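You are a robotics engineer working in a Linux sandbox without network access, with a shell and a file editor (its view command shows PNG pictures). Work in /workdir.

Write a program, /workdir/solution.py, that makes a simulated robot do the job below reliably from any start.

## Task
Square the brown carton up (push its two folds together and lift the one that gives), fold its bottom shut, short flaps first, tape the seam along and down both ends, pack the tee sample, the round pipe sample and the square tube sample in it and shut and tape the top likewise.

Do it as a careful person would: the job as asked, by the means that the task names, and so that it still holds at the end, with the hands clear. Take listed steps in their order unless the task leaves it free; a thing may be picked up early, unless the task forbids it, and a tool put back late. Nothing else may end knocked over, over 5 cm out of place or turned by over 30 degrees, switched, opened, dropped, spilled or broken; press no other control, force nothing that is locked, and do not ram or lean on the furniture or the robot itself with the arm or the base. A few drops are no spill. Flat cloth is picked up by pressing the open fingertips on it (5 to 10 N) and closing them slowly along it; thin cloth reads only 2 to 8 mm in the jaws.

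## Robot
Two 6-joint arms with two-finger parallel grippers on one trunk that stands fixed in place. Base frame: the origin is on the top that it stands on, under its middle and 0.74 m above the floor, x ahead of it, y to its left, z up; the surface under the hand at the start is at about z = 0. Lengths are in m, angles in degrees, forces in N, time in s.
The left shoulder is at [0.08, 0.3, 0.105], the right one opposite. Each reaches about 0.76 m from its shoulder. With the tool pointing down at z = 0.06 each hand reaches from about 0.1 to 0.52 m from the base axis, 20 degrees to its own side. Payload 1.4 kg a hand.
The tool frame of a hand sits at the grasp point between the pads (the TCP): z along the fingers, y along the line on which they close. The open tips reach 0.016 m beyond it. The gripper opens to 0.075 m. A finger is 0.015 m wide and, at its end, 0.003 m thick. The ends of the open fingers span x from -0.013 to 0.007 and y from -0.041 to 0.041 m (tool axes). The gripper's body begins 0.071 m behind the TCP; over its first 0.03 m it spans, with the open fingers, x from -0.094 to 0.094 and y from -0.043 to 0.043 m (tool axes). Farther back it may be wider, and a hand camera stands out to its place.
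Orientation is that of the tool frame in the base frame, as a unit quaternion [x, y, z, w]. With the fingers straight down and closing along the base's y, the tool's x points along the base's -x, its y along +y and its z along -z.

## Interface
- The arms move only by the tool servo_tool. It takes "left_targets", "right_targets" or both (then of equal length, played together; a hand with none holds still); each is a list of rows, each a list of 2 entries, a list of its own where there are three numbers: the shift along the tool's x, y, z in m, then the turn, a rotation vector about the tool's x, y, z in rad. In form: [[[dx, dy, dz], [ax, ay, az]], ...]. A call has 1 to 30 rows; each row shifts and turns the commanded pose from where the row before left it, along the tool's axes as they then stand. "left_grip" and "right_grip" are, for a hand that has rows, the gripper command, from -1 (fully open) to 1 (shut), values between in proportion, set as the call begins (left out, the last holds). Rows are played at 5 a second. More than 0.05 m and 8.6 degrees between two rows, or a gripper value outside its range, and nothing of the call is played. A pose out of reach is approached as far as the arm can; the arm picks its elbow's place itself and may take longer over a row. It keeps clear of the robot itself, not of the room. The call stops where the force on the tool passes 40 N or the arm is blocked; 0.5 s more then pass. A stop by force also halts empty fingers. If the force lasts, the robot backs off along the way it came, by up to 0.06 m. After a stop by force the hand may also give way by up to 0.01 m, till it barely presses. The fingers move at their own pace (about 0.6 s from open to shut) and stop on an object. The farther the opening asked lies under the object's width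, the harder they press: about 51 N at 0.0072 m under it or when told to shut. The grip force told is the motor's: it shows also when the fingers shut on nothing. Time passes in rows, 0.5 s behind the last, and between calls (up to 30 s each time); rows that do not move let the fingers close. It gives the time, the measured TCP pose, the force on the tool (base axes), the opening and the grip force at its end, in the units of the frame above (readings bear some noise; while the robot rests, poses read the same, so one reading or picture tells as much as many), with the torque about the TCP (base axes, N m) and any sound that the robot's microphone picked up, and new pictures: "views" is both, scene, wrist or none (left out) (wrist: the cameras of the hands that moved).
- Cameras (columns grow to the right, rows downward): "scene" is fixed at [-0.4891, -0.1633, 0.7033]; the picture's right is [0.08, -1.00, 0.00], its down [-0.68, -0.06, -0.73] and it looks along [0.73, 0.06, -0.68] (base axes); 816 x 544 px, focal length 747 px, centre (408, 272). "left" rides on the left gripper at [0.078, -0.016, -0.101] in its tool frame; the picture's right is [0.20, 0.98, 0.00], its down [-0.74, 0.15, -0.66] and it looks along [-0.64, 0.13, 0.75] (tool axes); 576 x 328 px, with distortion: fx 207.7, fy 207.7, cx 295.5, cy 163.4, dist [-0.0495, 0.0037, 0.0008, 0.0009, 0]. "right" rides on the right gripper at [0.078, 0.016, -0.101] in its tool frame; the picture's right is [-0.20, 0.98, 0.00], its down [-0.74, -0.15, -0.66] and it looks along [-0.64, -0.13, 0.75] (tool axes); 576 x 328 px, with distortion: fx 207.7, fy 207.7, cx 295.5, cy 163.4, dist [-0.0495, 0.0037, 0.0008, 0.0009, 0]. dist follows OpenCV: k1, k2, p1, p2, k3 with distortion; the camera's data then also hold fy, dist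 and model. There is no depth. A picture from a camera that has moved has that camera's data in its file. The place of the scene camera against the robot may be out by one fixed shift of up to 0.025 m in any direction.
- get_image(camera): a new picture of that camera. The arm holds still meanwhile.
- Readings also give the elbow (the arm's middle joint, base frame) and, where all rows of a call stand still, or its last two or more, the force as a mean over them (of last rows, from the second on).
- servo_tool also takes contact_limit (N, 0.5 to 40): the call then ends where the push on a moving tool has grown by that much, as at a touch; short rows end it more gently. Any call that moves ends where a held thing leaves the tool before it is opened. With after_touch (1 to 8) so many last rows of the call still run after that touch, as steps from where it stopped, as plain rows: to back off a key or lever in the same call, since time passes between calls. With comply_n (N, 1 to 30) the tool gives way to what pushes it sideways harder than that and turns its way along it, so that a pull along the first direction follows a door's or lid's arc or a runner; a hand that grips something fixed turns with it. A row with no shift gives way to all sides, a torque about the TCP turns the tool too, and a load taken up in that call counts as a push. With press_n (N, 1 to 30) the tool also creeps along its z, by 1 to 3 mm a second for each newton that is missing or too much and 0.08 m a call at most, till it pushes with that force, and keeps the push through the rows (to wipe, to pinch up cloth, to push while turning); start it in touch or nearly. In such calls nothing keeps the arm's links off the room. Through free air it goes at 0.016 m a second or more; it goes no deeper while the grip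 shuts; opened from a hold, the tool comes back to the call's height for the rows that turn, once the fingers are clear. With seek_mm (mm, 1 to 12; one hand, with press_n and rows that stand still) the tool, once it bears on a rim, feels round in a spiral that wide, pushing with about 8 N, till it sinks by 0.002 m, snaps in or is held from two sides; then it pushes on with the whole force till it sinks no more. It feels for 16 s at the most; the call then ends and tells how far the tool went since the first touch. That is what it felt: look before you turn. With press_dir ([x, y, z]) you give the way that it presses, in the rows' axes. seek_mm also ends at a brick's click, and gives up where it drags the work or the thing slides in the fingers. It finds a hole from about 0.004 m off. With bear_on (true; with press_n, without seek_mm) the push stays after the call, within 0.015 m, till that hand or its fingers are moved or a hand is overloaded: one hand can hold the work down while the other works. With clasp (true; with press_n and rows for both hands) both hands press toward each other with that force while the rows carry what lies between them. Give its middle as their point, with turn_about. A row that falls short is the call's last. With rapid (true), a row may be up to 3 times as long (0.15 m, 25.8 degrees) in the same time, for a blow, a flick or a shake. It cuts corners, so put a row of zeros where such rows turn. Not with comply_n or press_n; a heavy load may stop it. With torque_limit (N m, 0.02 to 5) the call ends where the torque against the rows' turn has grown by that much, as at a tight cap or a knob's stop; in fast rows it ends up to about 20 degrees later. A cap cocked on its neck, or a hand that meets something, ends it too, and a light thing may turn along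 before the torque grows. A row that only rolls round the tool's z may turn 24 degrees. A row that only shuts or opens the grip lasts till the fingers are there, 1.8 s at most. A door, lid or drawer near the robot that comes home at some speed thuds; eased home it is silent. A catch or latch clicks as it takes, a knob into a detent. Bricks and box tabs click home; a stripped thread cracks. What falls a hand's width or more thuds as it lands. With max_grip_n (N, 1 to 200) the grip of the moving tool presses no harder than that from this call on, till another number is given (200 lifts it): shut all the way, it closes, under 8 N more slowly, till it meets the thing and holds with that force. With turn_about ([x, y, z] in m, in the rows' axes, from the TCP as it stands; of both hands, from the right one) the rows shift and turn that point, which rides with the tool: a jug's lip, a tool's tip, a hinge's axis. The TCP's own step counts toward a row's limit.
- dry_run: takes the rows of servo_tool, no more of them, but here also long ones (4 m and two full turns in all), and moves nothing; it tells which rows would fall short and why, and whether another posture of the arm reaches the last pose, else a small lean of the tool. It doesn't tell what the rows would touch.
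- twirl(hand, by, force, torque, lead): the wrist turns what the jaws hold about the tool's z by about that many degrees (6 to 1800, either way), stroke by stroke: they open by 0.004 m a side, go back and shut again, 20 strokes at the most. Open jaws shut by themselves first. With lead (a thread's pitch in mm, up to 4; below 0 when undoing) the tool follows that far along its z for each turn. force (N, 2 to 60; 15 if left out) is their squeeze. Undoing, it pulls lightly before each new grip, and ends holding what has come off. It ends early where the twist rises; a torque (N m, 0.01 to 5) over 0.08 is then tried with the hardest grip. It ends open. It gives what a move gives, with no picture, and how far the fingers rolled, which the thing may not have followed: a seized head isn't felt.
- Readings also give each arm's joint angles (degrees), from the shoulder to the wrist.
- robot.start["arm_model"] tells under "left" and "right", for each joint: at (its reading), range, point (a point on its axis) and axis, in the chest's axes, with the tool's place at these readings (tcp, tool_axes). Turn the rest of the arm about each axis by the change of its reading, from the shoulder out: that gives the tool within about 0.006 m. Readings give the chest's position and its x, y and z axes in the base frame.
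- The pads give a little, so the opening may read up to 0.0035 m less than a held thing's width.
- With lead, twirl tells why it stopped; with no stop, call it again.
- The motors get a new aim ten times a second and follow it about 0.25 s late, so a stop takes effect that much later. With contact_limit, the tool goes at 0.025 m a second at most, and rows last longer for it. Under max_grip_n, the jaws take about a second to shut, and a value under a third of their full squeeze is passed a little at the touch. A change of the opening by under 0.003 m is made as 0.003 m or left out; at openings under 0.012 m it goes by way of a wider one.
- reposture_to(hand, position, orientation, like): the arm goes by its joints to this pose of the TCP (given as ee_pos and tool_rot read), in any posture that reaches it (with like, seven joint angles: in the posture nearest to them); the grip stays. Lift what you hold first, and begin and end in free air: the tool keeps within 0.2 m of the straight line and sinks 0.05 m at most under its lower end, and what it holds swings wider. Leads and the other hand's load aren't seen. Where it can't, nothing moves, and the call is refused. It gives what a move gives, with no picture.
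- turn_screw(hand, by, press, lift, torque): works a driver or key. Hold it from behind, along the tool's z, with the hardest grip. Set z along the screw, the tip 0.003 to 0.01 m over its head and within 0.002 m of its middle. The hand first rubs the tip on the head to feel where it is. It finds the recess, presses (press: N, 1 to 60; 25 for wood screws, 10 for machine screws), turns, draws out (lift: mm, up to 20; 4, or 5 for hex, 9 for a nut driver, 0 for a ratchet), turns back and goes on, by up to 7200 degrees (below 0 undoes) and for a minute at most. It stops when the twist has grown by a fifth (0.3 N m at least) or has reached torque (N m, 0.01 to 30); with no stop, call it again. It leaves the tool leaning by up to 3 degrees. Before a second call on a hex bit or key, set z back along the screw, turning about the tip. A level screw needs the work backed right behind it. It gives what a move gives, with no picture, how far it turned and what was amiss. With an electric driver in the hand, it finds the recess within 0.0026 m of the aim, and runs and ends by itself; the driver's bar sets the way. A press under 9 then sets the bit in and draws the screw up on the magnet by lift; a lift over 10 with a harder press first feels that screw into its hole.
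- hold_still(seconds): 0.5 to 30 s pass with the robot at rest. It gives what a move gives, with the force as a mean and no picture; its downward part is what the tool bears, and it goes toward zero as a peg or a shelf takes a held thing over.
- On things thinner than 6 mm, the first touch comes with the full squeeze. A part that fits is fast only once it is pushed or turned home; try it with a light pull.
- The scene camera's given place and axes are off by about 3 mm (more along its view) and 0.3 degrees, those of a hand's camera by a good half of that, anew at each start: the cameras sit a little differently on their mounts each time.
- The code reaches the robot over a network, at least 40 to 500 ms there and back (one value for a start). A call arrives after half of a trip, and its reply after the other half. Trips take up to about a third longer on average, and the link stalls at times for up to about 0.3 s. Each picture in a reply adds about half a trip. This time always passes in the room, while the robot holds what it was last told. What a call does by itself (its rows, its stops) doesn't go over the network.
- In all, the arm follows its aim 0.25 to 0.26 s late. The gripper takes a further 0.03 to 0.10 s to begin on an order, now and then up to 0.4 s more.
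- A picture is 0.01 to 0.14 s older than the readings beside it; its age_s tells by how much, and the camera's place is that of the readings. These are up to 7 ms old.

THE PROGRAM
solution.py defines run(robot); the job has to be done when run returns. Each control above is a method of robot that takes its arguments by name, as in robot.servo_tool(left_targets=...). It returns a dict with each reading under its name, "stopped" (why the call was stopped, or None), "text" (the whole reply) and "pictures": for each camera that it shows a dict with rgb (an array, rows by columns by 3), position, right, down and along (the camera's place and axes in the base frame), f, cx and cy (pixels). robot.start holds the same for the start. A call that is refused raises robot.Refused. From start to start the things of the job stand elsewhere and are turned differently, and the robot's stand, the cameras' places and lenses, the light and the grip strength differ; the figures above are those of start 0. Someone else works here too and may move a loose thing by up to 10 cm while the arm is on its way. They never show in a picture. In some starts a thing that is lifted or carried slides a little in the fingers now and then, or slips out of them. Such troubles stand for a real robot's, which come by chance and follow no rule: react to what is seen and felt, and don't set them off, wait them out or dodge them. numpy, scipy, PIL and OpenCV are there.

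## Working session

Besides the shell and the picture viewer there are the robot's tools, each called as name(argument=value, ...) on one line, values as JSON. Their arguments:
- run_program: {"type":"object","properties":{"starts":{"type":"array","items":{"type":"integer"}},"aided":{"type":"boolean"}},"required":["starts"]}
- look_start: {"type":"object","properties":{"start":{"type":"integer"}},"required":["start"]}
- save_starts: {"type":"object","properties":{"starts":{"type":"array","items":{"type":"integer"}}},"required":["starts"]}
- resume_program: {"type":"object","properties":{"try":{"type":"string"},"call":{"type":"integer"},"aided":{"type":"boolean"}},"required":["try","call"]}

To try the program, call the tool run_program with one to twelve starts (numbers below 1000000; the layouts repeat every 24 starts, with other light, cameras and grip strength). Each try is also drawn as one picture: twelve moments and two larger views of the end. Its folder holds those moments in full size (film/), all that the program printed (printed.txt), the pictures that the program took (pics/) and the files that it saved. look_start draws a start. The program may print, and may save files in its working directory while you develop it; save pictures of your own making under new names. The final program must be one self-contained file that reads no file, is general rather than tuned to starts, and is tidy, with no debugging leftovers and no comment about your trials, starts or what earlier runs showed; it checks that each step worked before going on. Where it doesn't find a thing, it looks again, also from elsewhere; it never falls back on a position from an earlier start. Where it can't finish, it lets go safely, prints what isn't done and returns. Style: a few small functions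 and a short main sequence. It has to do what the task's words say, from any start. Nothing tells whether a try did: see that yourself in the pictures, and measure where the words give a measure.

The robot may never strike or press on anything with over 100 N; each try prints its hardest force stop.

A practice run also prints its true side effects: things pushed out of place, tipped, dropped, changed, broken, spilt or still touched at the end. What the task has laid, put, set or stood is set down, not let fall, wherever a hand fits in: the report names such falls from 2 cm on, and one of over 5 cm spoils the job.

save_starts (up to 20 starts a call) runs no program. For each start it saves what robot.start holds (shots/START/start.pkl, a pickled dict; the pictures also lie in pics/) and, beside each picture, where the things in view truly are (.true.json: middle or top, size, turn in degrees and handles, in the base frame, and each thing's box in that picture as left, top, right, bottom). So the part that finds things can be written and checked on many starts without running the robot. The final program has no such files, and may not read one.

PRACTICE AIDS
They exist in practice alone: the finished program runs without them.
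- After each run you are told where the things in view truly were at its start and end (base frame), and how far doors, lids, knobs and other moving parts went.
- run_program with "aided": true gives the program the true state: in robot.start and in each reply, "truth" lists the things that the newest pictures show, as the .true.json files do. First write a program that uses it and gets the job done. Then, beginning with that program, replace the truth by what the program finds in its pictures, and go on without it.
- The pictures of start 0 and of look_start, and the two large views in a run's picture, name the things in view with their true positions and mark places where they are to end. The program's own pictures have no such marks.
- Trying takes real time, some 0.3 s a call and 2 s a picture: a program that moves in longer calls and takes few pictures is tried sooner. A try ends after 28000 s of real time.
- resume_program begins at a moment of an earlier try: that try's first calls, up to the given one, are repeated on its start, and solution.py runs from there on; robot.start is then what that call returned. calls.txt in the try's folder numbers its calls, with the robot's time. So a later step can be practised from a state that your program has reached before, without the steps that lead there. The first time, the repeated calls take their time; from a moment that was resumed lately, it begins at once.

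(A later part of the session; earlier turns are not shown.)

```bash
cd /workdir; cat dev/base.py dev/motion.py; cat mk.sh
```

```text
import numpy as np, cv2, pickle, time
from scipy.spatial.transform import Rotation as Rot
np.set_printoptions(precision=4, suppress=True, linewidth=200)
rad, deg = np.radians, np.degrees
def rx(a): c,s=np.cos(rad(a)),np.sin(rad(a)); return np.array([[1,0,0],[0,c,-s],[0,s,c]])
def ry(a): c,s=np.cos(rad(a)),np.sin(rad(a)); return np.array([[c,0,s],[0,1,0],[-s,0,c]])
def rz(a): c,s=np.cos(rad(a)),np.sin(rad(a)); return np.array([[c,-s,0],[s,c,0],[0,0,1]])
def V(*a): return np.array(a,float)
def unit(v): return np.asarray(v,float)/np.linalg.norm(v)
def T(p=(0,0,0),R=np.eye(3)):
    M=np.eye(4);M[:3,:3]=R;M[:3,3]=p;return M
def inv(M): return T(-M[:3,:3].T@M[:3,3],M[:3,:3].T)
def rotvec(R): return Rot.from_matrix(R).as_rotvec()
def rot(v): return Rot.from_rotvec(v).as_matrix()
def xf(M,P): return np.asarray(P,float)@M[:3,:3].T+M[:3,3]
BASE={'left':V(.06,.3,.105),'right':V(.06,-.3,.105)}
SIGN={'left':V(-1,1,1,1,-1,-1),'right':V(1,1,1,1,1,1)}
LO={'left':V(-173,-88,2,-88,-88,-118),'right':V(-148,-88,2,-88,-88,-118)}
HI={'left':V(148,118,175,88,88,118),'right':V(173,118,175,88,88,118)}
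R0=np.array([[0,0,1.],[0,1,0],[-1,0,0]])
UP,FORE,BEND=.264,np.hypot(.245,.06),deg(np.arctan2(.06,.245))
def qread(h,a): return (V(a[0],a[1],a[3],a[4],a[5]-90,a[6]))*SIGN[h]
def chain(h,q):
    A=rz(q[0]);s=BASE[h]+A@V(.02,0,0)
    e=s+A@ry(q[1])@V(0,0,UP);w=e+A@ry(q[1]+q[2]-BEND)@V(0,0,FORE)
    B=A@ry(q[1]+q[2]+q[3]-90);c=w+B@V(.074,0,0)
    R=B@rz(-q[4])@rx(q[5])@R0
    return T(c+R@V(.044,0,.1663),R),(s,e,w,c)
def fk(h,q): return chain(h,q)[0]
def ik(h,M):
    R=M[:3,:3];c=M[:3,3]-R@V(.044,0,.1663)-BASE[h]
    q1=deg(np.arctan2(c[1],c[0]));L=rz(-q1)@R@R0.T;z=L[:,0]
    q5=-deg(np.arcsin(np.clip(z[1],-1,1)));pitch=deg(np.arctan2(-z[2],z[0]))
    if pitch<-120: pitch+=360
    X=rz(q5)@ry(-pitch)@L;q6=deg(np.arctan2(X[2,1],X[1,1]))
    r=np.hypot(c[0],c[1])-.02-.074*np.cos(rad(pitch));hh=c[2]+.074*np.sin(rad(pitch))
    d=np.hypot(r,hh);cs=(d*d-UP*UP-FORE*FORE)/(2*UP*FORE)
    g=np.arccos(np.clip(cs,-1,1))
    q2=deg(np.arctan2(r,hh)-np.arctan2(FORE*np.sin(g),UP+FORE*np.cos(g)));q3=deg(g)+BEND
    q=V(q1,q2,q3,pitch+90-q2-q3,q5,q6)
    m=min((q-LO[h]).min(),(HI[h]-q).min(),(UP+FORE-d)*1000)
    return q,m
def down(yaw=0,out=0,side=0):
    """tool pointing down, its -x toward yaw, fingers leaning out along -x and to the left"""
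    return rz(yaw)@ry(-out)@rx(side)@np.diag([-1.,1,-1])
def lerp(A,B,t): return T(A[:3,3]+(B[:3,3]-A[:3,3])*t,A[:3,:3]@rot(rotvec(A[:3,:3].T@B[:3,:3])*t))
def dist(A,B): return np.linalg.norm(A[:3,3]-B[:3,3]),deg(np.linalg.norm(rotvec(A[:3,:3].T@B[:3,:3])))
def line(A,B,ds=.03,da=7):
    d,a=dist(A,B);n=max(1,int(np.ceil(max(d/ds,a/da))))
    return [lerp(A,B,(i+1)/n) for i in range(n)]
def rows_of(A,path):
    out=[]
    for B in path:
        D=inv(A)@B;out.append([D[:3,3].tolist(),rotvec(D[:3,:3]).tolist()]);A=B
    return out
def pose_of(r,h): return T(r[h+'_ee_pos'],Rot.from_quat(r[h+'_tool_rot']).as_matrix())
def project(pic,P):
    P=np.atleast_2d(P)-pic['position'];x=P@pic['right'];y=P@pic['down'];z=P@pic['along']
    x=x/z;y=y/z
    if 'dist' in pic:
        k1,k2,p1,p2,k3=pic['dist'];r=x*x+y*y;f=1+k1*r+k2*r*r+k3*r**3
        x,y=x*f+2*p1*x*y+p2*(r+2*x*x),y*f+p1*(r+2*y*y)+2*p2*x*y
    return np.stack([pic['f']*x+pic['cx'],pic.get('fy',pic['f'])*y+pic['cy']],-1)
def rays(pic,uv):
    uv=np.atleast_2d(np.asarray(uv,float));K=np.array([[pic['f'],0,pic['cx']],[0,pic.get('fy',pic['f']),pic['cy']],[0,0,1.]])
    n=cv2.undistortPoints(uv.reshape(-1,1,2),K,np.asarray(pic.get('dist',np.zeros(5)),float)).reshape(-1,2)
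    return n[:,:1]*pic['right']+n[:,1:]*pic['down']+pic['along']
def on_plane(pic,uv,z=0):
    d=rays(pic,uv);return pic['position']+d*((z-pic['position'][2])/d[:,2:])
def jac(h,q):
    M=fk(h,q);J=np.zeros((6,6))
    for i in range(6):
        d=np.zeros(6);d[i]=.01;N=fk(h,q+d)
        J[:3,i]=(N[:3,3]-M[:3,3])/rad(.01);J[3:,i]=rotvec(N[:3,:3]@M[:3,:3].T)/rad(.01)
    return J
def jline(h,A,B,ds=.04,da=7.5):
    a,b=ik(h,A)[0],ik(h,B)[0]
    P=[fk(h,a+(b-a)*t) for t in np.linspace(0,1,21)]
    n=int(np.ceil(max(max(dist(P[i],P[i+1])[0]/ds,dist(P[i],P[i+1])[1]/da) for i in range(20))*20))+1
    return [fk(h,a+(b-a)*(i+1)/n) for i in range(n)]
def seg(P,A,B):
    d=B-A;t=np.clip((P-A)@d/max(d@d,1e-9),0,1);return np.linalg.norm(P-A-t[...,None]*d,axis=-1)
def balls(h,q,gap=.075):
    """centres and radii of balls that fill the hand (9), the wrist (2) and the arm"""
    M,(s,e,w,c)=chain(h,q);g=gap/2;k=.016 if h=='right' else -.016
    S=np.array([[0,g,.002,.013],[0,-g,.002,.013],[.08,k,-.11,.024],[-.06,.025,-.074,.035],[-.06,-.025,-.074,.035],[-.018,g+.005,-.04,.026],[-.018,-g-.005,-.04,.026],[-.044,0,-.14,.04],[.03,0,-.1,.02]])
    P=np.vstack([xf(M,S[:,:3]),c,w,[e+(w-e)*t for t in np.arange(0,1,.17)],[s+(e-s)*t for t in(.4,.7)]])
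    return P,np.r_[S[:,3],.042,.042,[.035]*8],(s,e)
def selfclear(h,q,gap=.075):
    P,r,(s,e)=balls(h,q,gap);B=BASE[h]*(1,1,0);O=B*(1,-1,0)
    return min((seg(P[:9],B,B+(0,0,.081))-.065-r[:9]).min(),(seg(P[:9],s,e)-.039-r[:9]).min(),(seg(P,V(0,0,0),V(0,0,.055))-.048-r).min(),(seg(P,V(0,0,.1),V(-.195,0,.6))-.02-r).min(),(seg(P,O,O+(0,0,.2))-.065-r).min())
def apart(ql,qr,gl=.075,gr=.075):
    P,r,_=balls('left',ql,gl);Q,t,_=balls('right',qr,gr)
    return (np.linalg.norm(P[:,None]-Q,axis=-1)-r[:,None]-t).min()
def box(M,lo,hi):
    """convex obstacle: outward normals and offsets"""
    N=np.vstack([np.eye(3),-np.eye(3)])@M[:3,:3].T;return N,np.r_[hi,-np.asarray(lo)]+N@M[:3,3]
def tent(M):
    N=np.array([[1,0,0],[-1,0,0],[0,0,1],[0,-.94,.342],[0,.94,.342]])@M[:3,:3].T;return N,V(.21,.21,.265,.093,.093)+N@M[:3,3]
def outside(P,r,obs): return min([((P@N.T-d).max(1)-r).min() for N,d in obs],default=1)
class Abort(Exception): pass
L,R='left','right'
SLACK=V(.42,.45,.9,.95,.75,.85);STIFF=V(80,80,80,10,10,10)
class Bot:
    def __init__(s,robot,state=None):
        s.robot=robot;s.r=robot.start;s.log=[];s.truth={};s.n=0;s.quiet=False
        s.cmd={h:pose_of(s.r,h) for h in BASE};s.goal={h:m.copy() for h,m in s.cmd.items()}
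        s.side={h:np.zeros(6) for h in BASE};s.bias={h:np.zeros(6) for h in BASE};s.world={};s.mem={};s.push={h:[] for h in BASE}
        if state: s.__dict__.update(state);s.r=robot.start
        s.note(s.r)
    def state(s): return pickle.loads(pickle.dumps({k:getattr(s,k) for k in('cmd','goal','side','bias','truth','n','world','mem','push','r')}))
    def note(s,r):
        s.truth_now={t['name']:t for t in r.get('truth',[]) or []};s.truth.update(s.truth_now)
    def pose(s,h): return pose_of(s.r,h)
    def gap(s,h): return s.r[h+'_finger_gap']
    def force(s,h): return np.array(s.r.get(h+'_mean force',s.r[h+'_wrist_force']))
    def aims(s,h,path):
        q=ik(h,s.goal[h])[0];out=[]
        for M in path:
            n,m=ik(h,M)
            if m<0: raise Abort(f'out of reach {h} {m:.1f} {n.round(0)}')
            s.side[h]=np.clip(s.side[h]+(n-q)/.2,-1,1);q=n
            tau=sum((jac(h,q).T@np.r_[F,np.cross(M[:3,:3]@p,F)] for F,p in s.push[h]),np.zeros(6))
            out.append(fk(h,np.clip(q+SLACK*s.side[h]+s.bias[h]+deg(tau/STIFF),LO[h],HI[h])))
        s.goal[h]=path[-1];return out
    def play(s,paths,grip=None,tag='',views='none',**kw):
        n=max(len(p) for p in paths.values())
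        for h,p in paths.items():
            c=min(selfclear(h,ik(h,M)[0],s.gap(h)) for M in p)
            if c<.003: print('! self',h,tag,round(c,3))
        A={h:s.aims(h,list(p)+[p[-1]]*(n-len(p))) for h,p in paths.items()}
        F={h:[s.cmd[h]] for h in A}
        for i in range(n):
            k=max(len(line(F[h][-1],A[h][i],.048,8.3)) for h in A)
            for h in A: a=F[h][-1];F[h]+=[lerp(a,A[h][i],(j+1)/k) for j in range(k)]
        n=len(F[h])-1
        for i in range(0,n,30):
            a={h+'_targets':rows_of(F[h][i],F[h][i+1:i+31]) for h in F}
            if grip and i==0: a.update({h+'_grip':g for h,g in grip.items()})
            s.r=r=s.robot.servo_tool(views=views if i+30>=n else 'none',**a,**kw);s.note(r);s.n+=1
            for h in F: s.cmd[h]=F[h][min(i+30,n)]
            msg=[l for l in r['text'].split('\n') if 'out of reach' in l or 'stopped' in l or 'sound' in l or 'heard' in l]
            if msg: print('   >>',[l[:40]+'..'+l[-110:] if len(l)>160 else l for l in msg])
            if r['stopped'] or 'approached as far' in r['text']: s.log.append((tag,s.state()));raise Abort('stop '+tag)
        s.log.append((tag,s.state()))
        s.say(tag,paths)
    def say(s,tag,hs):
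        if tag and not s.quiet: print(f'#{s.n} {tag} t{s.r["time"]:.0f}',*[f'|{h[0]} p{I(s.pose(h)[:3,3]*1000)} e{I((s.pose(h)-s.goal[h])[:3,3]*1000)} a{I(deg(rotvec(s.pose(h)[:3,:3]@s.goal[h][:3,:3].T)))} F{I(s.force(h))} g{s.gap(h)*1000:.0f}' for h in hs],carton_state(s))
    def move(s,h,g,tag='',ds=.03,da=7,wait=0,grip=None,**kw):
        s.play({h:line(s.goal[h],g,ds,da)+[g]*wait},None if grip is None else {h:grip},tag,**kw)
    def swing(s,h,g,tag='',wait=0,grip=None,**kw):
        s.play({h:jline(h,s.goal[h],g)+[g]*wait},None if grip is None else {h:grip},tag,**kw)
    def grip(s,h,g,tag='',**kw): s.play({h:[s.goal[h]]*4},{h:g},tag,**kw)
    def settle(s,h,n=3,tag='',tol=.0012):
        for i in range(n):
            d,a=dist(s.pose(h),s.goal[h])
            if d<tol and a<1: break
            e=ik(h,s.goal[h])[0]-ik(h,s.pose(h))[0];k=abs(e)>.12
            s.side[h][k]=np.sign(e[k]);s.bias[h][k]+=e[k]*.8;s.play({h:[s.goal[h]]},tag=tag)
    def touch(s,h,g,tag='touch',early=.012,far=.02):
        """creep to g and on until something holds the hand back; returns where it got to"""
        d=unit(g[:3,3]-s.goal[h][:3,3]);s.move(h,shift(g,*(-d*early)),ds=.008);lag=lambda:(s.goal[h]-s.pose(h))[:3,3]@d;l0=lag()
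        for i in range(int((early+far)/.004)):
            l0=min(l0,lag())
            if lag()-l0>.005: break
            s.move(h,shift(s.goal[h],*(d*.004)),ds=.002)
        s.say(tag,[h]);return s.pose(h)
    def room(s,h,q,skip=()):
        o=R if h==L else L;P,r,_=balls(h,q,s.gap(h));Q,t,_=balls(o,ik(o,s.goal[o])[0],s.gap(o))
        if s.mem.get('load'+h) is not None: X=s.mem['load'+h];P=np.vstack([P,xf(fk(h,q),X[:,:3])]);r=np.r_[r,X[:,3]]
        return min(selfclear(h,q,s.gap(h))+.01,outside(P,r,[v for k,v in s.world.items() if k not in skip]),(P[:,2]-r).min()+.005,(np.linalg.norm(P[:,None]-Q,axis=-1)-r[:,None]-t).min())
    def travel(s,h,g,tag='',grip=None,**kw):
        s.bias[h]*=0;a=ik(h,s.goal[h])[0];z,m=ik(h,g);rng=np.random.default_rng(0)
        if m<0: raise Abort(f'out of reach {h} {tag} {m:.1f} {z.round(0)}')
        ra,rz_=s.room(h,a),s.room(h,z);pa,pz=s.goal[h][:3,3],g[:3,3]
        def ok(u,v,need):
            n=int(abs(u-v).max()/4)+2
            for t in rng.permutation(n):
                q=u+(v-u)*t/(n-1);M=fk(h,q);p=M[:3,3]
                if abs(ik(h,M)[0]-q).max()>1 or s.room(h,q)<min(need,ra-.002+.2*np.linalg.norm(p-pa),rz_-.002+.2*np.linalg.norm(p-pz)): return False
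            return True
        way=[z] if ok(a,z,.03) else None
        for i in range(600):
            if way: break
            need=.03-.02*i/600;w=.3+i/150;k=1+i%2
            via=[np.clip(a+(z-a)*t+rng.normal(size=6)*V(8,15,15,20,15,15)*w+V(0,-10,-5,0,0,0)*w,LO[h]+4,HI[h]-4) for t in((rng.uniform(),) if k==1 else(.1,.9))]
            if all(s.room(h,q)>need for q in via) and all(ok(u,v,need) for u,v in zip([a]+via,via+[z])): way=via+[z]
        if not way: raise Abort(f'no way {h} {tag} {ra:.3f} {rz_:.3f}')
        if rz_<.005: print('! tight',h,tag,round(rz_,3))
        P=[]
        for q in way: P+=jline(h,P[-1] if P else s.goal[h],fk(h,q))
        s.play({h:P},None if grip is None else {h:grip},tag,**kw)
    def press(s,h,F,tag='',at=(0,0,.016),n=3,**kw):
        s.push[h]=[(V(*F),V(*at))] if any(F) else [];s.play({h:[s.goal[h]]*n},tag=tag,**kw)
    def look(s,cam='scene'):
        r=s.robot.get_image(camera=cam);s.note(r);s.n+=1;s.log.append(('look',s.state(),r));return r['pictures'][cam]
    def save(s):
        pickle.dump(s.log,open('log.pkl','wb'));print('END call',s.n);print('\n'+' '*2500)
def shift(M,*d): return T(M[:3,3]+V(*d),M[:3,:3])
def frame(z,x):
    z=unit(z);x=unit(np.asarray(x,float)-z*(z@np.asarray(x,float)));return np.stack([x,np.cross(z,x),z],1)
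def I(v): return '('+','.join(str(int(round(x))) for x in v)+')'
def carton_state(b):
    N=b.truth_now;g=lambda n:(f"{N['brown carton '+n]['now']:.0f}" if 'brown carton '+n in N else '?')
    w=[N['brown carton '+k+' wall']['now'] if k!='back' else 180-N['brown carton back wall']['now'] for k in('left','right','back') if 'brown carton '+k+' wall' in N]
    o=f'W{w[0]:.1f}' if w else 'W?'
    for e in('bottom','top'): o+=' '+e[0].upper()+'/'.join(g(f'{w} {e} flap') for w in('left','right','front','back'))
    t=N.get('brown carton')
    if t: o+=f" C{I(V(*t['centre'])*1000)}y{t['yaw']:.0f}t{t['tilt']}"
    return o
def run(robot):
    import base64,zlib
    b=Bot(robot,pickle.loads(zlib.decompress(base64.b64decode(STATE))) if 'STATE' in globals() else None)
    try: see_world(b);job(b)
    except (Abort,robot.Refused) as e: print('ABORT',e)
    except Exception:
        import traceback;print(traceback.format_exc())
    b.save()
def cframe(b):
    """the flat carton's frame, from its top layer"""
    t=b.truth['brown carton left wall'];a=b.truth['brown carton back wall'];u=V(*a['centre'])-t['centre'];u[2]=0;u=unit(u)
    return T(V(*t['centre'][:2],0)+u*.035,frame((0,0,1),u))
def yaw_of(M): return deg(np.arctan2(M[1,0],M[0,0]))
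TIP=T((-.002,0,-.016))
def thing(b,n): t=b.truth[n];return T((*t['centre'][:2],0),rz(t['yaw']))
def see_world(b):
    if 'leaflet' in b.truth: b.world['leaflet']=tent(thing(b,'leaflet'))
    if 'red tape gun' in b.truth and b.mem.get('loadright') is None: b.world['gun']=box(thing(b,'red tape gun'),(-.154,-.063,0),(.154,.063,.058))
CAM={h:T((.078,k*.016,-.101),frame((-.64,-k*.13,.75),(-k*.20,.98,0))) for h,k in((L,-1),(R,1))}
def view(b,h,eye,target,up=-12):
    """best reachable tool pose whose camera stands at eye and has target in the part of the picture that the fingers leave free"""
    best=None
    for roll in range(0,360,15):
        z=unit(V(*target)-eye);M=T(eye,frame(z,np.cross(z,(0,0,1)))@rz(roll)@rx(up))@inv(CAM[h]);q,m=ik(h,M)
        k=min(m/300,b.room(h,q)) if m>0 else m
        if best is None or k>best[0]: best=(k,M)
    return best[1]
#!/bin/bash
# mk.sh [-r RUN CALL] files...
cd /workdir; cat dev/base.py dev/motion.py > solution.py
if [ "$1" = -r ]; then python3 - "$2" "$3" >> solution.py <<'P'
import sys,glob,pickle,zlib,base64
d=[x for x in sorted(glob.glob('/workdir/runs/*')) if x.split('/')[-1].startswith(sys.argv[1])][0]
s=[e[1] for e in pickle.load(open(d+'/log.pkl','rb')) if e[1]['n']==int(sys.argv[2])][-1]
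s['r']={k:v for k,v in s['r'].items() if k not in('pictures','truth')}
print('STATE=%r'%base64.b64encode(zlib.compress(pickle.dumps(s))))
P
shift 3; fi
cat "$@" >> solution.py; python3 -c "import ast;ast.parse(open('/workdir/solution.py').read())"
```

View /workdir/start0/pics/000_scene.png

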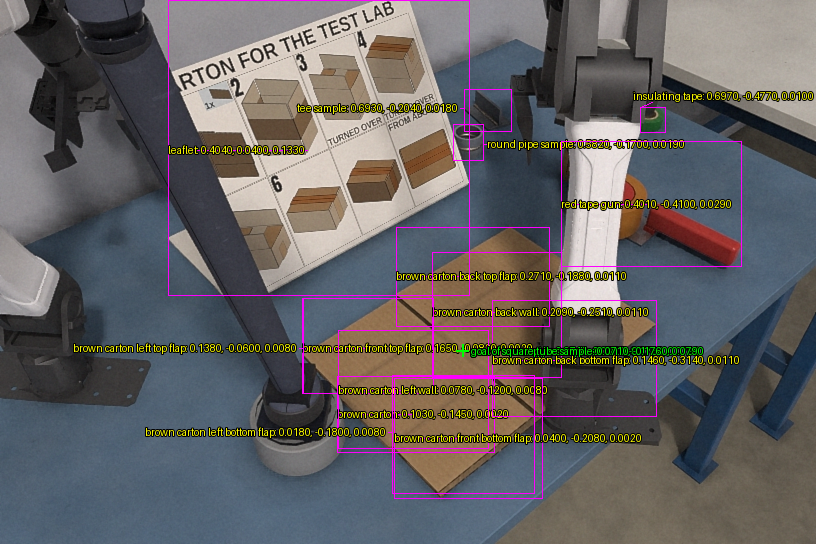

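```bash
cd /workdir; cat dev/cart.py dev/gun.py dev/p9.py dev/p11.py dev/p10.py dev/p12.py; cat dev/last.py dev/mock.py dev/tools.py
```

```text
def W(b):
    N=b.truth_now
    return 180-N['brown carton back wall']['now'] if 'brown carton back wall' in N else N['brown carton left wall']['now'] if 'brown carton left wall' in N else N['brown carton right wall']['now']
def part(b,n): return V(*b.truth['brown carton '+n]['centre'])
def cpose(b):
    """true pose of the carton: origin mid of the walls, x to the right wall, y to the top, z to the back wall"""
    w=rad(W(b));s=V(np.cos(w),0,np.sin(w));n=V(s[2],0,-s[0])
    Q={'left wall':(V(-.11,0,0)-n*.002,n),'right wall':(V(.11,0,0)+n*.002,-n),'back wall':(s*.075+V(0,0,.002),V(0,0,-1)),'':(-s*.075-V(0,0,.002),V(0,0,1))};P={k:v[0] for k,v in Q.items()}
    for w,(p,n) in Q.items():
        w=w.split(' ')[0] or 'front'
        for e,k in(('top',1),('bottom',-1)):
            t=b.truth_now.get(f'brown carton {w} {e} flap')
            if t: a=rad(t['now']);P[f'{w} {e} flap']=p+n*.0375*np.sin(a)+V(0,k*(.05+.0375*np.cos(a)),0)
    K=[k for k in P if ('brown carton '+k).strip() in b.truth_now]
    A=np.array([P[k] for k in K],float);B=np.array([b.truth_now[('brown carton '+k).strip()]['centre'] for k in K])
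    r=Rot.align_vectors(B-B.mean(0),A-A.mean(0))[0].as_matrix();return T(B.mean(0)-r@A.mean(0),r)
def cshow(b):
    if 'MOCK' in globals(): return
    M=cpose(b);print('   carton',I(M[:3,3]*1000),I(Rot.from_matrix(M[:3,:3]).as_euler('ZYX',degrees=True)),f'W{W(b):.0f}','tips',*[I(xf(inv(M)@b.pose(h),(0,0,.016))*1000) for h in(L,R)])
P0=V(0,0,.016)
NAT=T((.141,-.050,.029),rz(-5))
GB=np.array([[0,0,0,.028],[-.05,.025,0,.03],[-.108,.051,0,.058],[-.18,.013,0,.02],[-.22,.013,0,.02],[-.26,.013,0,.02],[-.285,.013,0,.02]])
GRASP=T((-.205,.014,-.006),down(180));GI=inv(GRASP)
WEIGHT=(V(0,0,4.5),xf(GI,(-.12,.03,0)))
def gun_at(x,z,g): return T((x,0,z),ry(-g)@np.array([[-1,0,0],[0,0,1],[0,1,0.]]))
def gun_truth(b): t=b.truth['red tape gun'];return I(V(*t['centre'])*1000),t['yaw'],t['tilt']
def take_gun(b):
    M=thing(b,'red tape gun')@NAT@GRASP;b.mem['gunhome']=M
    b.travel(R,shift(M,0,0,.08),'over gun',grip=-.6);b.settle(R);b.move(R,M,'at gun',ds=.015);b.settle(R);b.grip(R,1,'grip')
    b.world.pop('gun');b.mem['loadright']=np.c_[xf(GI,GB[:,:3]),GB[:,3]];b.push[R]=[WEIGHT]
    b.move(R,shift(M,0,0,.08),'lift',ds=.015);print(gun_truth(b))
def drag(b,G):
    K={L:T((-.06,.02,.01),ry(-15)@down(90))@TIP,R:T((.10,.03,.013),ry(8)@down(90))@TIP}
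    C=cframe(b)
    for h in K: b.travel(h,shift(C@K[h],0,0,.04),grip=1)
    C=cframe(b)
    for h in K: b.goal[h]=b.touch(h,C@K[h]);b.press(h,(0,0,-4))
    for i in range(2):
        C=cframe(b);n=int(max(dist(C,G)[0]/.012,dist(C,G)[1]/3))+1
        b.play({h:[lerp(C,G,(k+1)/n)@inv(C)@b.goal[h] for k in range(n)] for h in K},tag='drag')
        if 'MOCK' in globals(): break
    b.push={L:[],R:[]};b.play({h:line(b.pose(h),shift(b.pose(h),0,0,.04)) for h in K},tag='up')
def fold(th): return V(.11+.15*np.cos(rad(th)),0,.004+.15*np.sin(rad(th)))
def job(b):
    G=T((.205,-.105,0),rz(-60))
    drag(b,G)
    C=G if 'MOCK' in globals() else cframe(b);u=C[:3,0]
    gl=lambda x,z:C@T((x,0,z),rz(-18)@ry(-38)@down(90))@TIP
    gr=lambda x,z,t=28:C@T((x,0,z),ry(t)@down(90))@TIP
    b.travel(R,gr(.28,.04));b.travel(L,gl(-.125,.04))
    b.goal[L]=b.touch(L,gl(-.125,.006));b.press(L,(0,0,-14),'anchor')
    z0=b.touch(R,gr(.28,.002))[2,3]-gr(0,0)[2,3];print('z0',z0)
    b.move(R,gr(.275,z0+.006));b.settle(R)
    M=b.touch(R,gr(.25,z0+.006),far=.04);b.move(R,shift(M,0,0,.001),'in')
    b.press(L,u*8+V(0,0,-14));M=b.goal[R];A=V(-.11,0,.004)
    for th,f in((2,8),(8,14),(14,18),(20,16),(28,12),(38,9),(50,6),(62,4),(76,3),(90,3)):
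        d=C[:3,:3]@(fold(th)-fold(2));b.push[R]=[(-f*(C[:3,:3]@unit(fold(th)-A)),V(0,0,.016))]
        b.move(R,T(M[:3,3]+d,C[:3,:3]@ry(28-th*.4)@down(90)),f'th{th}',ds=.008,wait=1,views='both' if th in(38,90) else 'none')
    b.push[R]=[];g=b.goal[R];b.move(R,shift(g,*(u*.06)),'rel',ds=.01,wait=5,views='scene');b.move(R,b.goal[R],'wait',wait=25)
P0=V(0,0,.016)
def W(b): return 180-b.truth['brown carton back wall']['now']
def trial(b,tl,tr,h,fs=(5,10,16,22,28)):
    C=cframe(b);u=C[:3,0];b.quiet=True;b.bias[R]*=0
    gl=lambda x,z:C@T((x,0,z),rz(-18)@ry(-tl)@down(90))@TIP
    gr=lambda x,z:C@T((x,0,z),ry(tr)@down(90))@TIP
    b.play({L:line(b.goal[L],gl(-.116,.035)),R:line(b.goal[R],gr(.28,.03))})
    b.goal[L]=b.touch(L,gl(-.116,.006));b.press(L,(0,0,-14))
    z0=b.touch(R,gr(.28,.0))[2,3]-gr(0,0)[2,3]
    b.move(R,gr(.28,z0+h+.006));b.move(R,gr(.27,z0+h));b.settle(R)
    b.move(R,gr(.25,z0+h),ds=.005);o=[]
    loc=lambda k:xf(inv(C)@b.pose(k),P0)*1000
    for f in fs:
        b.push[L]=[(u*f*.8+V(0,0,-max(14,f*.7)),P0)];b.push[R]=[(-u*f,P0)];b.play({k:[b.goal[k]]*3 for k in(L,R)})
        p=loc(R);o.append(f'F{f} x{p[0]:.0f} z{p[2]-z0*1000:.1f} W{W(b):.1f}')
        if W(b)>3.5 or p[0]<225: break
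    for i in range(2):
        b.move(R,shift(b.goal[R],0,0,.008),ds=.004,wait=1);p=loc(R);o.append(f'up x{p[0]:.0f} z{p[2]-z0*1000:.1f} W{W(b):.1f}')
    print(b.n,tl,tr,h,f'z0 {z0*1000:.1f} L',I(loc(L)),I(b.force(R)),'|'.join(o))
    b.move(R,shift(b.goal[R],0,0,-.016),ds=.004)
    b.push={L:[(V(0,0,-8),P0)],R:[]};b.play({k:[b.goal[k]]*3 for k in(L,R)});b.move(R,shift(b.goal[R],*(u*.03)))
    b.push[L]=[];b.move(L,shift(b.goal[L],*(-u*.01+V(0,0,.02))));print('  after',W(b))
def job(b):
    b.push[L]=[];b.move(L,shift(b.goal[L],0,0,.02))
    for a in((38,28,.009),(46,28,.007),(46,6,.004),(30,6,.004),(30,28,.008),(38,28,.004)):
        trial(b,*a)
P0=V(0,0,.016)
def fold(th): return V(.11+.15*np.cos(rad(th)),0,.004+.15*np.sin(rad(th)))
def job(b):
    b.quiet=False;C=cframe(b);u=C[:3,0]
    M=T(b.pose(R)[:3,3]*(1,1,0)+b.goal[R][:3,3]*(0,0,1),b.goal[R][:3,:3]);A=V(-.11,0,.004)
    for th,f in((10,26),(14,24),(20,20),(28,16),(38,12),(50,9),(62,7),(76,5),(90,4)):
        d=C[:3,:3]@(fold(th)-fold(7));b.push[R]=[(-f*(C[:3,:3]@unit(fold(th)-A)),P0)]
        b.push[L]=[(u*f*.8+V(0,0,-max(14,f*.7)),P0)]
        N=T(xf(M,P0)+d,C[:3,:3]@ry(max(28-th*.6,-3))@down(90))@T(-P0)
        b.play({R:line(b.goal[R],N,.008),L:[b.goal[L]]},tag=f'th{th}',views='both' if th in(38,90) else 'none')
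    b.push[R]=[];g=b.goal[R];b.move(R,shift(g,*(u*.06)),'rel',ds=.01,wait=5,views='scene');b.move(R,b.goal[R],'wait',wait=25)
P0=V(0,0,.016)
def fold(th): return V(.11+.15*np.cos(rad(th)),0,.004+.15*np.sin(rad(th)))
def W(b):
    N=b.truth_now
    return 180-N['brown carton back wall']['now'] if 'brown carton back wall' in N else N['brown carton left wall']['now']
def cf(b):
    t=b.truth['brown carton'];return T((*t['centre'][:2],0),rz(t['yaw']))
def job(b):
    b.quiet=False;C=cf(b);u=C[:3,0]
    for i in range(4): b.move(R,b.goal[R],'hold',wait=28)
    b.push[R]=[];g=b.goal[R]
    for th in(80,65,50,35,20): b.move(R,shift(g,*(C[:3,:3]@(fold(th)-fold(90))+u*.0003*(90-th))),f'back{th}',ds=.01)
    b.move(R,shift(b.goal[R],*(u*.02+V(0,0,.02))),'wait',wait=25,views='scene')
    C=cf(b);w=W(b);PC=V(0,.008,-.004)
    O=C[:3,:3]@ry(-20)@down(90,15)
    PC[1]*=np.sign((O.T@-u)[1])
    at=lambda th,dx=0:T(xf(C,fold(th)+V(dx+.003,0,.003)),O)@T(-PC)
    b.move(R,at(w,.02),'pre');b.move(R,at(w,0),'at',ds=.005)
    for th,h,n in((w+5,4,2),(55,5,3),(70,5,4),(85,5,7),(88,4,12)):
        b.push[R]=[(-u*h+V(0,0,-n),PC)];b.play({R:line(b.goal[R],at(th),.008)},tag=f'th{th}')
    b.push[L]=[];b.move(L,shift(b.goal[L],*(-u*.02+V(0,0,.02))),'Lout',views='scene')
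    b.travel(L,fk(L,V(-40,-25,110,55,0,0)),'Laway',views='scene')
    for th,h,n in((100,2,10),(115,1,7),(130,0,5),(145,0,4)):
        b.push[R]=[(-u*h+V(0,0,-n),PC)];b.play({R:line(b.goal[R],at(th),.008)},tag=f'th{th}',views='scene' if th>140 else 'none')
    b.push[R]=[]
    for th in(130,115,100,85,70): b.move(R,at(th,.003),f'back{th}',ds=.01)
    b.move(R,shift(b.goal[R],*(u*.02+V(0,0,.02))),'wait',wait=25,views='scene')
import sys;sys.path.insert(0,'/workdir/dev')
from tools import *
d=sorted(glob.glob('/workdir/runs/*_start*'))[-int(os.environ.get('K',1))];print(d)
for l in open(d+'/printed.txt'):
    if l.strip(): print(l.rstrip()[:int(os.environ.get('W',260))])
cams=sys.argv[1] if len(sys.argv)>1 else 's'
n=int(sys.argv[2]) if len(sys.argv)>2 else 3;sc=float(sys.argv[3]) if len(sys.argv)>3 else .6
ims=[]
for f in sorted(glob.glob(d+'/pics/*.png')):
    b=os.path.basename(f)
    if b.split('_')[1][0] in cams and not b.startswith('000'):
        im=cv2.imread(f)
        if 's' in cams and im.shape[0]<400: im=cv2.resize(im,(816,465))
        im=(255*(im/255.)**.8).astype(np.uint8);cv2.putText(im,b[:-4],(5,25),0,.8,(0,255,255),2);ims.append(im)
if len(sys.argv)>4: ims=eval('ims['+sys.argv[4]+']')
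tile(ims or [np.zeros((8,8,3),np.uint8)],n,scale=sc)
# kinematic stand-in: catches crashes, reach and self-collision before a real run
import sys,io,contextlib,os;sys.path.insert(0,'/workdir/dev');os.chdir('/tmp')
G={'__name__':'sol','MOCK':1};exec(open('/workdir/solution.py').read(),G);globals().update({k:v for k,v in G.items() if k!='__name__'})
import base64,zlib,json
class Mock:
    class Refused(Exception): pass
    def __init__(s,k):
        s.start=pickle.load(open(f'/workdir/shots/{k%24}/start.pkl','rb'));s.pics=s.start['pictures'];D={}
        for c in ('scene','left','right'):
            for t in json.load(open(f'/workdir/shots/{k%24}/pics/000_{c}.true.json'))['things']: D[t['name']]=t
        s.start['truth']=list(D.values());s.cmd={h:pose_of(s.start,h) for h in BASE}
        if 'STATE' in G:
            st=pickle.loads(zlib.decompress(base64.b64decode(G['STATE'])));s.cmd=st['cmd'];s.start=dict(st['r'],truth=list(st['truth'].values()),pictures=s.pics)
        s.r=dict(s.start,text='',stopped=None)
    def servo_tool(s,views=None,**a):
        s.r=r=dict(s.r)
        for h in BASE:
            for d,w in a.get(h+'_targets',[]): s.cmd[h]=s.cmd[h]@T(d,rot(w))
            M=s.cmd[h];r[h+'_ee_pos']=[*M[:2,3],max(M[2,3],-.016*M[2,2])];r[h+'_tool_rot']=Rot.from_matrix(M[:3,:3]).as_quat()
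            if h+'_grip' in a: r[h+'_finger_gap']=.0375*(1-a[h+'_grip'])
        r['time']+=.5+.2*max(len(a.get(h+'_targets',[])) for h in BASE);return r
    def get_image(s,camera): return {'pictures':s.pics,'truth':s.start['truth']}
o=io.StringIO()
with contextlib.redirect_stdout(o): G['run'](Mock(int(sys.argv[1])))
for l in o.getvalue().split('\n'):
    if l.strip() and (not l.startswith('#') or len(sys.argv)>2): print(l[:200])
import sys;sys.path.insert(0,'/workdir/dev')
from base import *
import json,os,glob
def start(s): return pickle.load(open(f'/workdir/shots/{s}/start.pkl','rb'))
def truth(s):
    D={}
    for c in ('scene','left','right'):
        for t in json.load(open(f'/workdir/shots/{s}/pics/000_{c}.true.json'))['things']: D[t['name']]=t
    return D
def loadpic(path):
    p={k:(np.array(v) if isinstance(v,list) else v) for k,v in json.load(open(path[:-4]+'.json')).items()}
    p['rgb']=cv2.imread(path)[:,:,::-1].copy();return p
def ortho(pic,M,x0,x1,y0,y1,res=.0005,grid=.02,gamma=.7):
    xs=np.arange(x0,x1,res);ys=np.arange(y1,y0,-res);X,Y=np.meshgrid(xs,ys)
    P=xf(M,np.stack([X,Y,0*X],-1).reshape(-1,3));uv=project(pic,P).reshape(*X.shape,2).astype(np.float32)
    im=cv2.remap(pic['rgb'][:,:,::-1].copy(),uv[...,0],uv[...,1],cv2.INTER_CUBIC)
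    im=(255*(im/255.)**gamma).astype(np.uint8)
    if grid:
        for k in range(int(np.ceil(x0/grid)),int(x1/grid)+1):
            c=int((k*grid-x0)/res);im[::4,c:c+1]=(0,255,255) if k%5==0 else (200,200,200)
            if k%2==0: cv2.putText(im,f'{k*grid*1000:.0f}',(c,12),0,.4,(0,255,255))
        for k in range(int(np.ceil(y0/grid)),int(y1/grid)+1):
            c=int((y1-k*grid)/res);im[c:c+1,::4]=(0,255,255) if k%5==0 else (200,200,200);cv2.putText(im,f'{k*grid*1000:.0f}',(0,c),0,.4,(0,255,255))
    return im
def tile(ims,n,path='/workdir/viz/a.png',scale=1):
    h=max(i.shape[0] for i in ims);w=max(i.shape[1] for i in ims)
    ims=[cv2.copyMakeBorder(i,0,h-i.shape[0],0,w-i.shape[1],0) for i in ims]
    while len(ims)%n: ims.append(ims[0]*0)
    o=np.vstack([np.hstack(ims[i:i+n]) for i in range(0,len(ims),n)])
    if scale!=1:o=cv2.resize(o,None,fx=scale,fy=scale,interpolation=cv2.INTER_AREA if scale<1 else cv2.INTER_CUBIC)
    cv2.imwrite(path,o)
LAY=[s for s in range(24) if s!=21]
def layout(s):
    t=truth(s);L={}
    for n,k in (('leaflet','leaf'),('red tape gun','gun'),('tee sample','tee'),('round pipe sample','pipe'),('square tube sample','tube'),('insulating tape','itape')):
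        if n in t: L[k]=(T((*t[n]['centre'][:2],0),rz(t[n]['yaw'])),t[n]['size'])
    if 'brown carton inside' in t:
        c=t['brown carton inside'];L['carton']=(T((*c['top'][:2],0),rz(c['yaw']))@T((0,.045,0)),None)
    if s==10:
        p=start(s)['pictures']['scene'];a,b=on_plane(p,[(339,280),(540,172)]);u=unit(b-a);yaw=deg(np.arctan2(u[1],u[0]))
        L['leaf']=(T((a+b)/2,rz(yaw))@T((0,.0965,0)),[.42,.193,.265])
    if s==17: L['carton']=(T((.147,-.135,0),rz(-72)),None)
    return L
class Top:
    def __init__(s,x0=-.1,x1=.9,y0=-.85,y1=.45,res=.004): s.x1,s.y1,s.res=x1,y1,res;s.im=np.full((int((x1-x0)/res),int((y1-y0)/res),3),255,np.uint8)
    def px(s,P): P=np.atleast_2d(P);return np.c_[(s.y1-P[:,1])/s.res,(s.x1-P[:,0])/s.res].round().astype(np.int32)
    def poly(s,P,c,fill=False): (cv2.fillPoly(s.im,[s.px(P)],c) if fill else cv2.polylines(s.im,[s.px(P)],True,c,1,cv2.LINE_AA))
    def rect(s,M,x0,x1,y0,y1,c,fill=False): s.poly(xf(M,[(x0,y0,0),(x1,y0,0),(x1,y1,0),(x0,y1,0)]),c,fill)
    def circ(s,p,r,c,t=1): cv2.circle(s.im,tuple(int(v) for v in s.px(p)[0]),int(r/s.res),c,t,cv2.LINE_AA)
    def lay(s,k,carton=True):
        L=layout(k)
        for n,(M,z) in L.items():
            if n=='carton':
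                if carton: s.rect(M,-.11,.26,-.126,.126,(40,110,170))
            else: s.rect(M,-z[0]/2,z[0]/2,-z[1]/2,z[1]/2,{'leaf':(200,0,200),'gun':(0,0,255),'itape':(0,160,0)}.get(n,(60,60,60)))
        for p in (BASE['left'],BASE['right'],V(0,0,0)): s.circ(p,.04,(0,0,0),-1)
        return s
```

```bash
cd /workdir; python3 - <<'P'
import json
t=json.load(open('shots/12/pics/000_scene.true.json')) if __import__('os').path.exists('shots/12/pics/000_scene.true.json') else None
import glob
print(glob.glob('shots/12/*')+glob.glob('shots/12/*/*'))
if t:
    for x in (t if isinstance(t,list) else t['things']): print(x)
P
```

```text
['shots/12/start.pkl', 'shots/12/pics', 'shots/12/pics/000_scene.png', 'shots/12/pics/000_left.json', 'shots/12/pics/000_left.png', 'shots/12/pics/000_scene.json', 'shots/12/pics/000_scene.true.json', 'shots/12/pics/000_right.true.json', 'shots/12/pics/000_right.png', 'shots/12/pics/000_left.true.json', 'shots/12/pics/000_right.json']
{'name': 'tee sample', 'centre': [0.763, -0.298, 0.018], 'size': [0.08, 0.048, 0.036], 'yaw': 95.0, 'tilt': 0, 'foot_top_z': [0.0, 0.036], 'box': [417, 133, 439, 151]}
{'name': 'brown carton inside', 'top': [0.145, -0.155, 0.079], 'size': [0.208, 0.138], 'yaw': -72.0}
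{'name': 'round pipe sample', 'centre': [0.749, -0.124, 0.019], 'size': [0.048, 0.048, 0.038], 'yaw': 77.0, 'tilt': 0, 'foot_top_z': [0.0, 0.038], 'box': [369, 135, 379, 152]}
{'name': 'square tube sample', 'centre': [0.68, -0.454, 0.015], 'size': [0.09, 0.03, 0.03], 'yaw': -110.0, 'tilt': 0, 'foot_top_z': [0.0, 0.03], 'box': [480, 146, 517, 168]}
{'name': 'brown carton back top flap', 'centre': [0.318, -0.257, 0.011], 'handles': [[0.346, -0.248, 0.011]], 'moves': 'turns', 'axis': [-0.3, 0.95, 0.0], 'pivot': [0.282, -0.269, 0.011], 'now': 0.0, 'shut_open': [90.0, 0.0], 'box': [393, 258, 466, 309]}
{'name': 'brown carton back wall', 'centre': [0.233, -0.284, 0.011], 'moves': 'turns', 'axis': [-0.95, -0.3, 0.0], 'pivot': [0.267, -0.389, 0.009], 'now': 178.0, 'shut_open': [90.0, 0.0], 'box': [405, 278, 514, 347]}
{'name': 'red tape gun', 'centre': [0.471, -0.48, 0.029], 'size': [0.307, 0.125, 0.058], 'yaw': 50.0, 'tilt': 0, 'foot_top_z': [0.0, 0.058], 'handles': [[0.424, -0.563, 0.029]], 'box': [483, 167, 588, 244]}
{'name': 'leaflet', 'centre': [0.466, 0.017, 0.133], 'size': [0.42, 0.193, 0.265], 'yaw': -43.0, 'tilt': 0, 'foot_top_z': [0.0, 0.265], 'box': [219, 102, 405, 323]}
{'name': 'brown carton front top flap', 'centre': [0.273, -0.114, 0.002], 'handles': [[0.301, -0.105, 0.002]], 'moves': 'turns', 'axis': [0.3, -0.95, 0.0], 'pivot': [0.236, -0.126, 0.002], 'now': 0.0, 'shut_open': [90.0, 0.0], 'box': [338, 286, 406, 335]}
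{'name': 'brown carton back bottom flap', 'centre': [0.149, -0.311, 0.011], 'handles': [[0.131, -0.354, 0.011]], 'moves': 'turns', 'axis': [0.3, -0.95, 0.0], 'pivot': [0.185, -0.299, 0.011], 'now': 0.0, 'shut_open': [90.0, 0.0], 'box': [426, 311, 529, 375]}
{'name': 'brown carton left top flap', 'centre': [0.258, -0.082, 0.008], 'handles': [[0.287, -0.073, 0.008]], 'moves': 'turns', 'axis': [-0.3, 0.95, -0.03], 'pivot': [0.222, -0.094, 0.008], 'now': 0.0, 'shut_open': [90.0, 0.0], 'box': [339, 286, 405, 336]}
{'name': 'brown carton left wall', 'centre': [0.177, -0.108, 0.008], 'moves': 'turns', 'axis': [-0.95, -0.3, 0.0], 'pivot': [0.2, -0.179, 0.009], 'now': 2.0, 'shut_open': [90.0, 0.0], 'box': [344, 311, 424, 372]}
{'name': 'brown carton front bottom flap', 'centre': [0.103, -0.168, 0.002], 'handles': [[0.064, -0.143, 0.002]], 'moves': 'turns', 'axis': [-0.3, 0.95, 0.0], 'pivot': [0.14, -0.157, 0.002], 'now': 0.0, 'shut_open': [90.0, 0.0], 'box': [362, 348, 462, 403]}
{'name': 'brown carton left bottom flap', 'centre': [0.096, -0.133, 0.008], 'handles': [[0.075, -0.165, 0.009]], 'moves': 'turns', 'axis': [0.3, -0.95, 0.03], 'pivot': [0.133, -0.122, 0.008], 'now': 0.0, 'shut_open': [90.0, 0.0], 'box': [361, 345, 438, 401]}
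```

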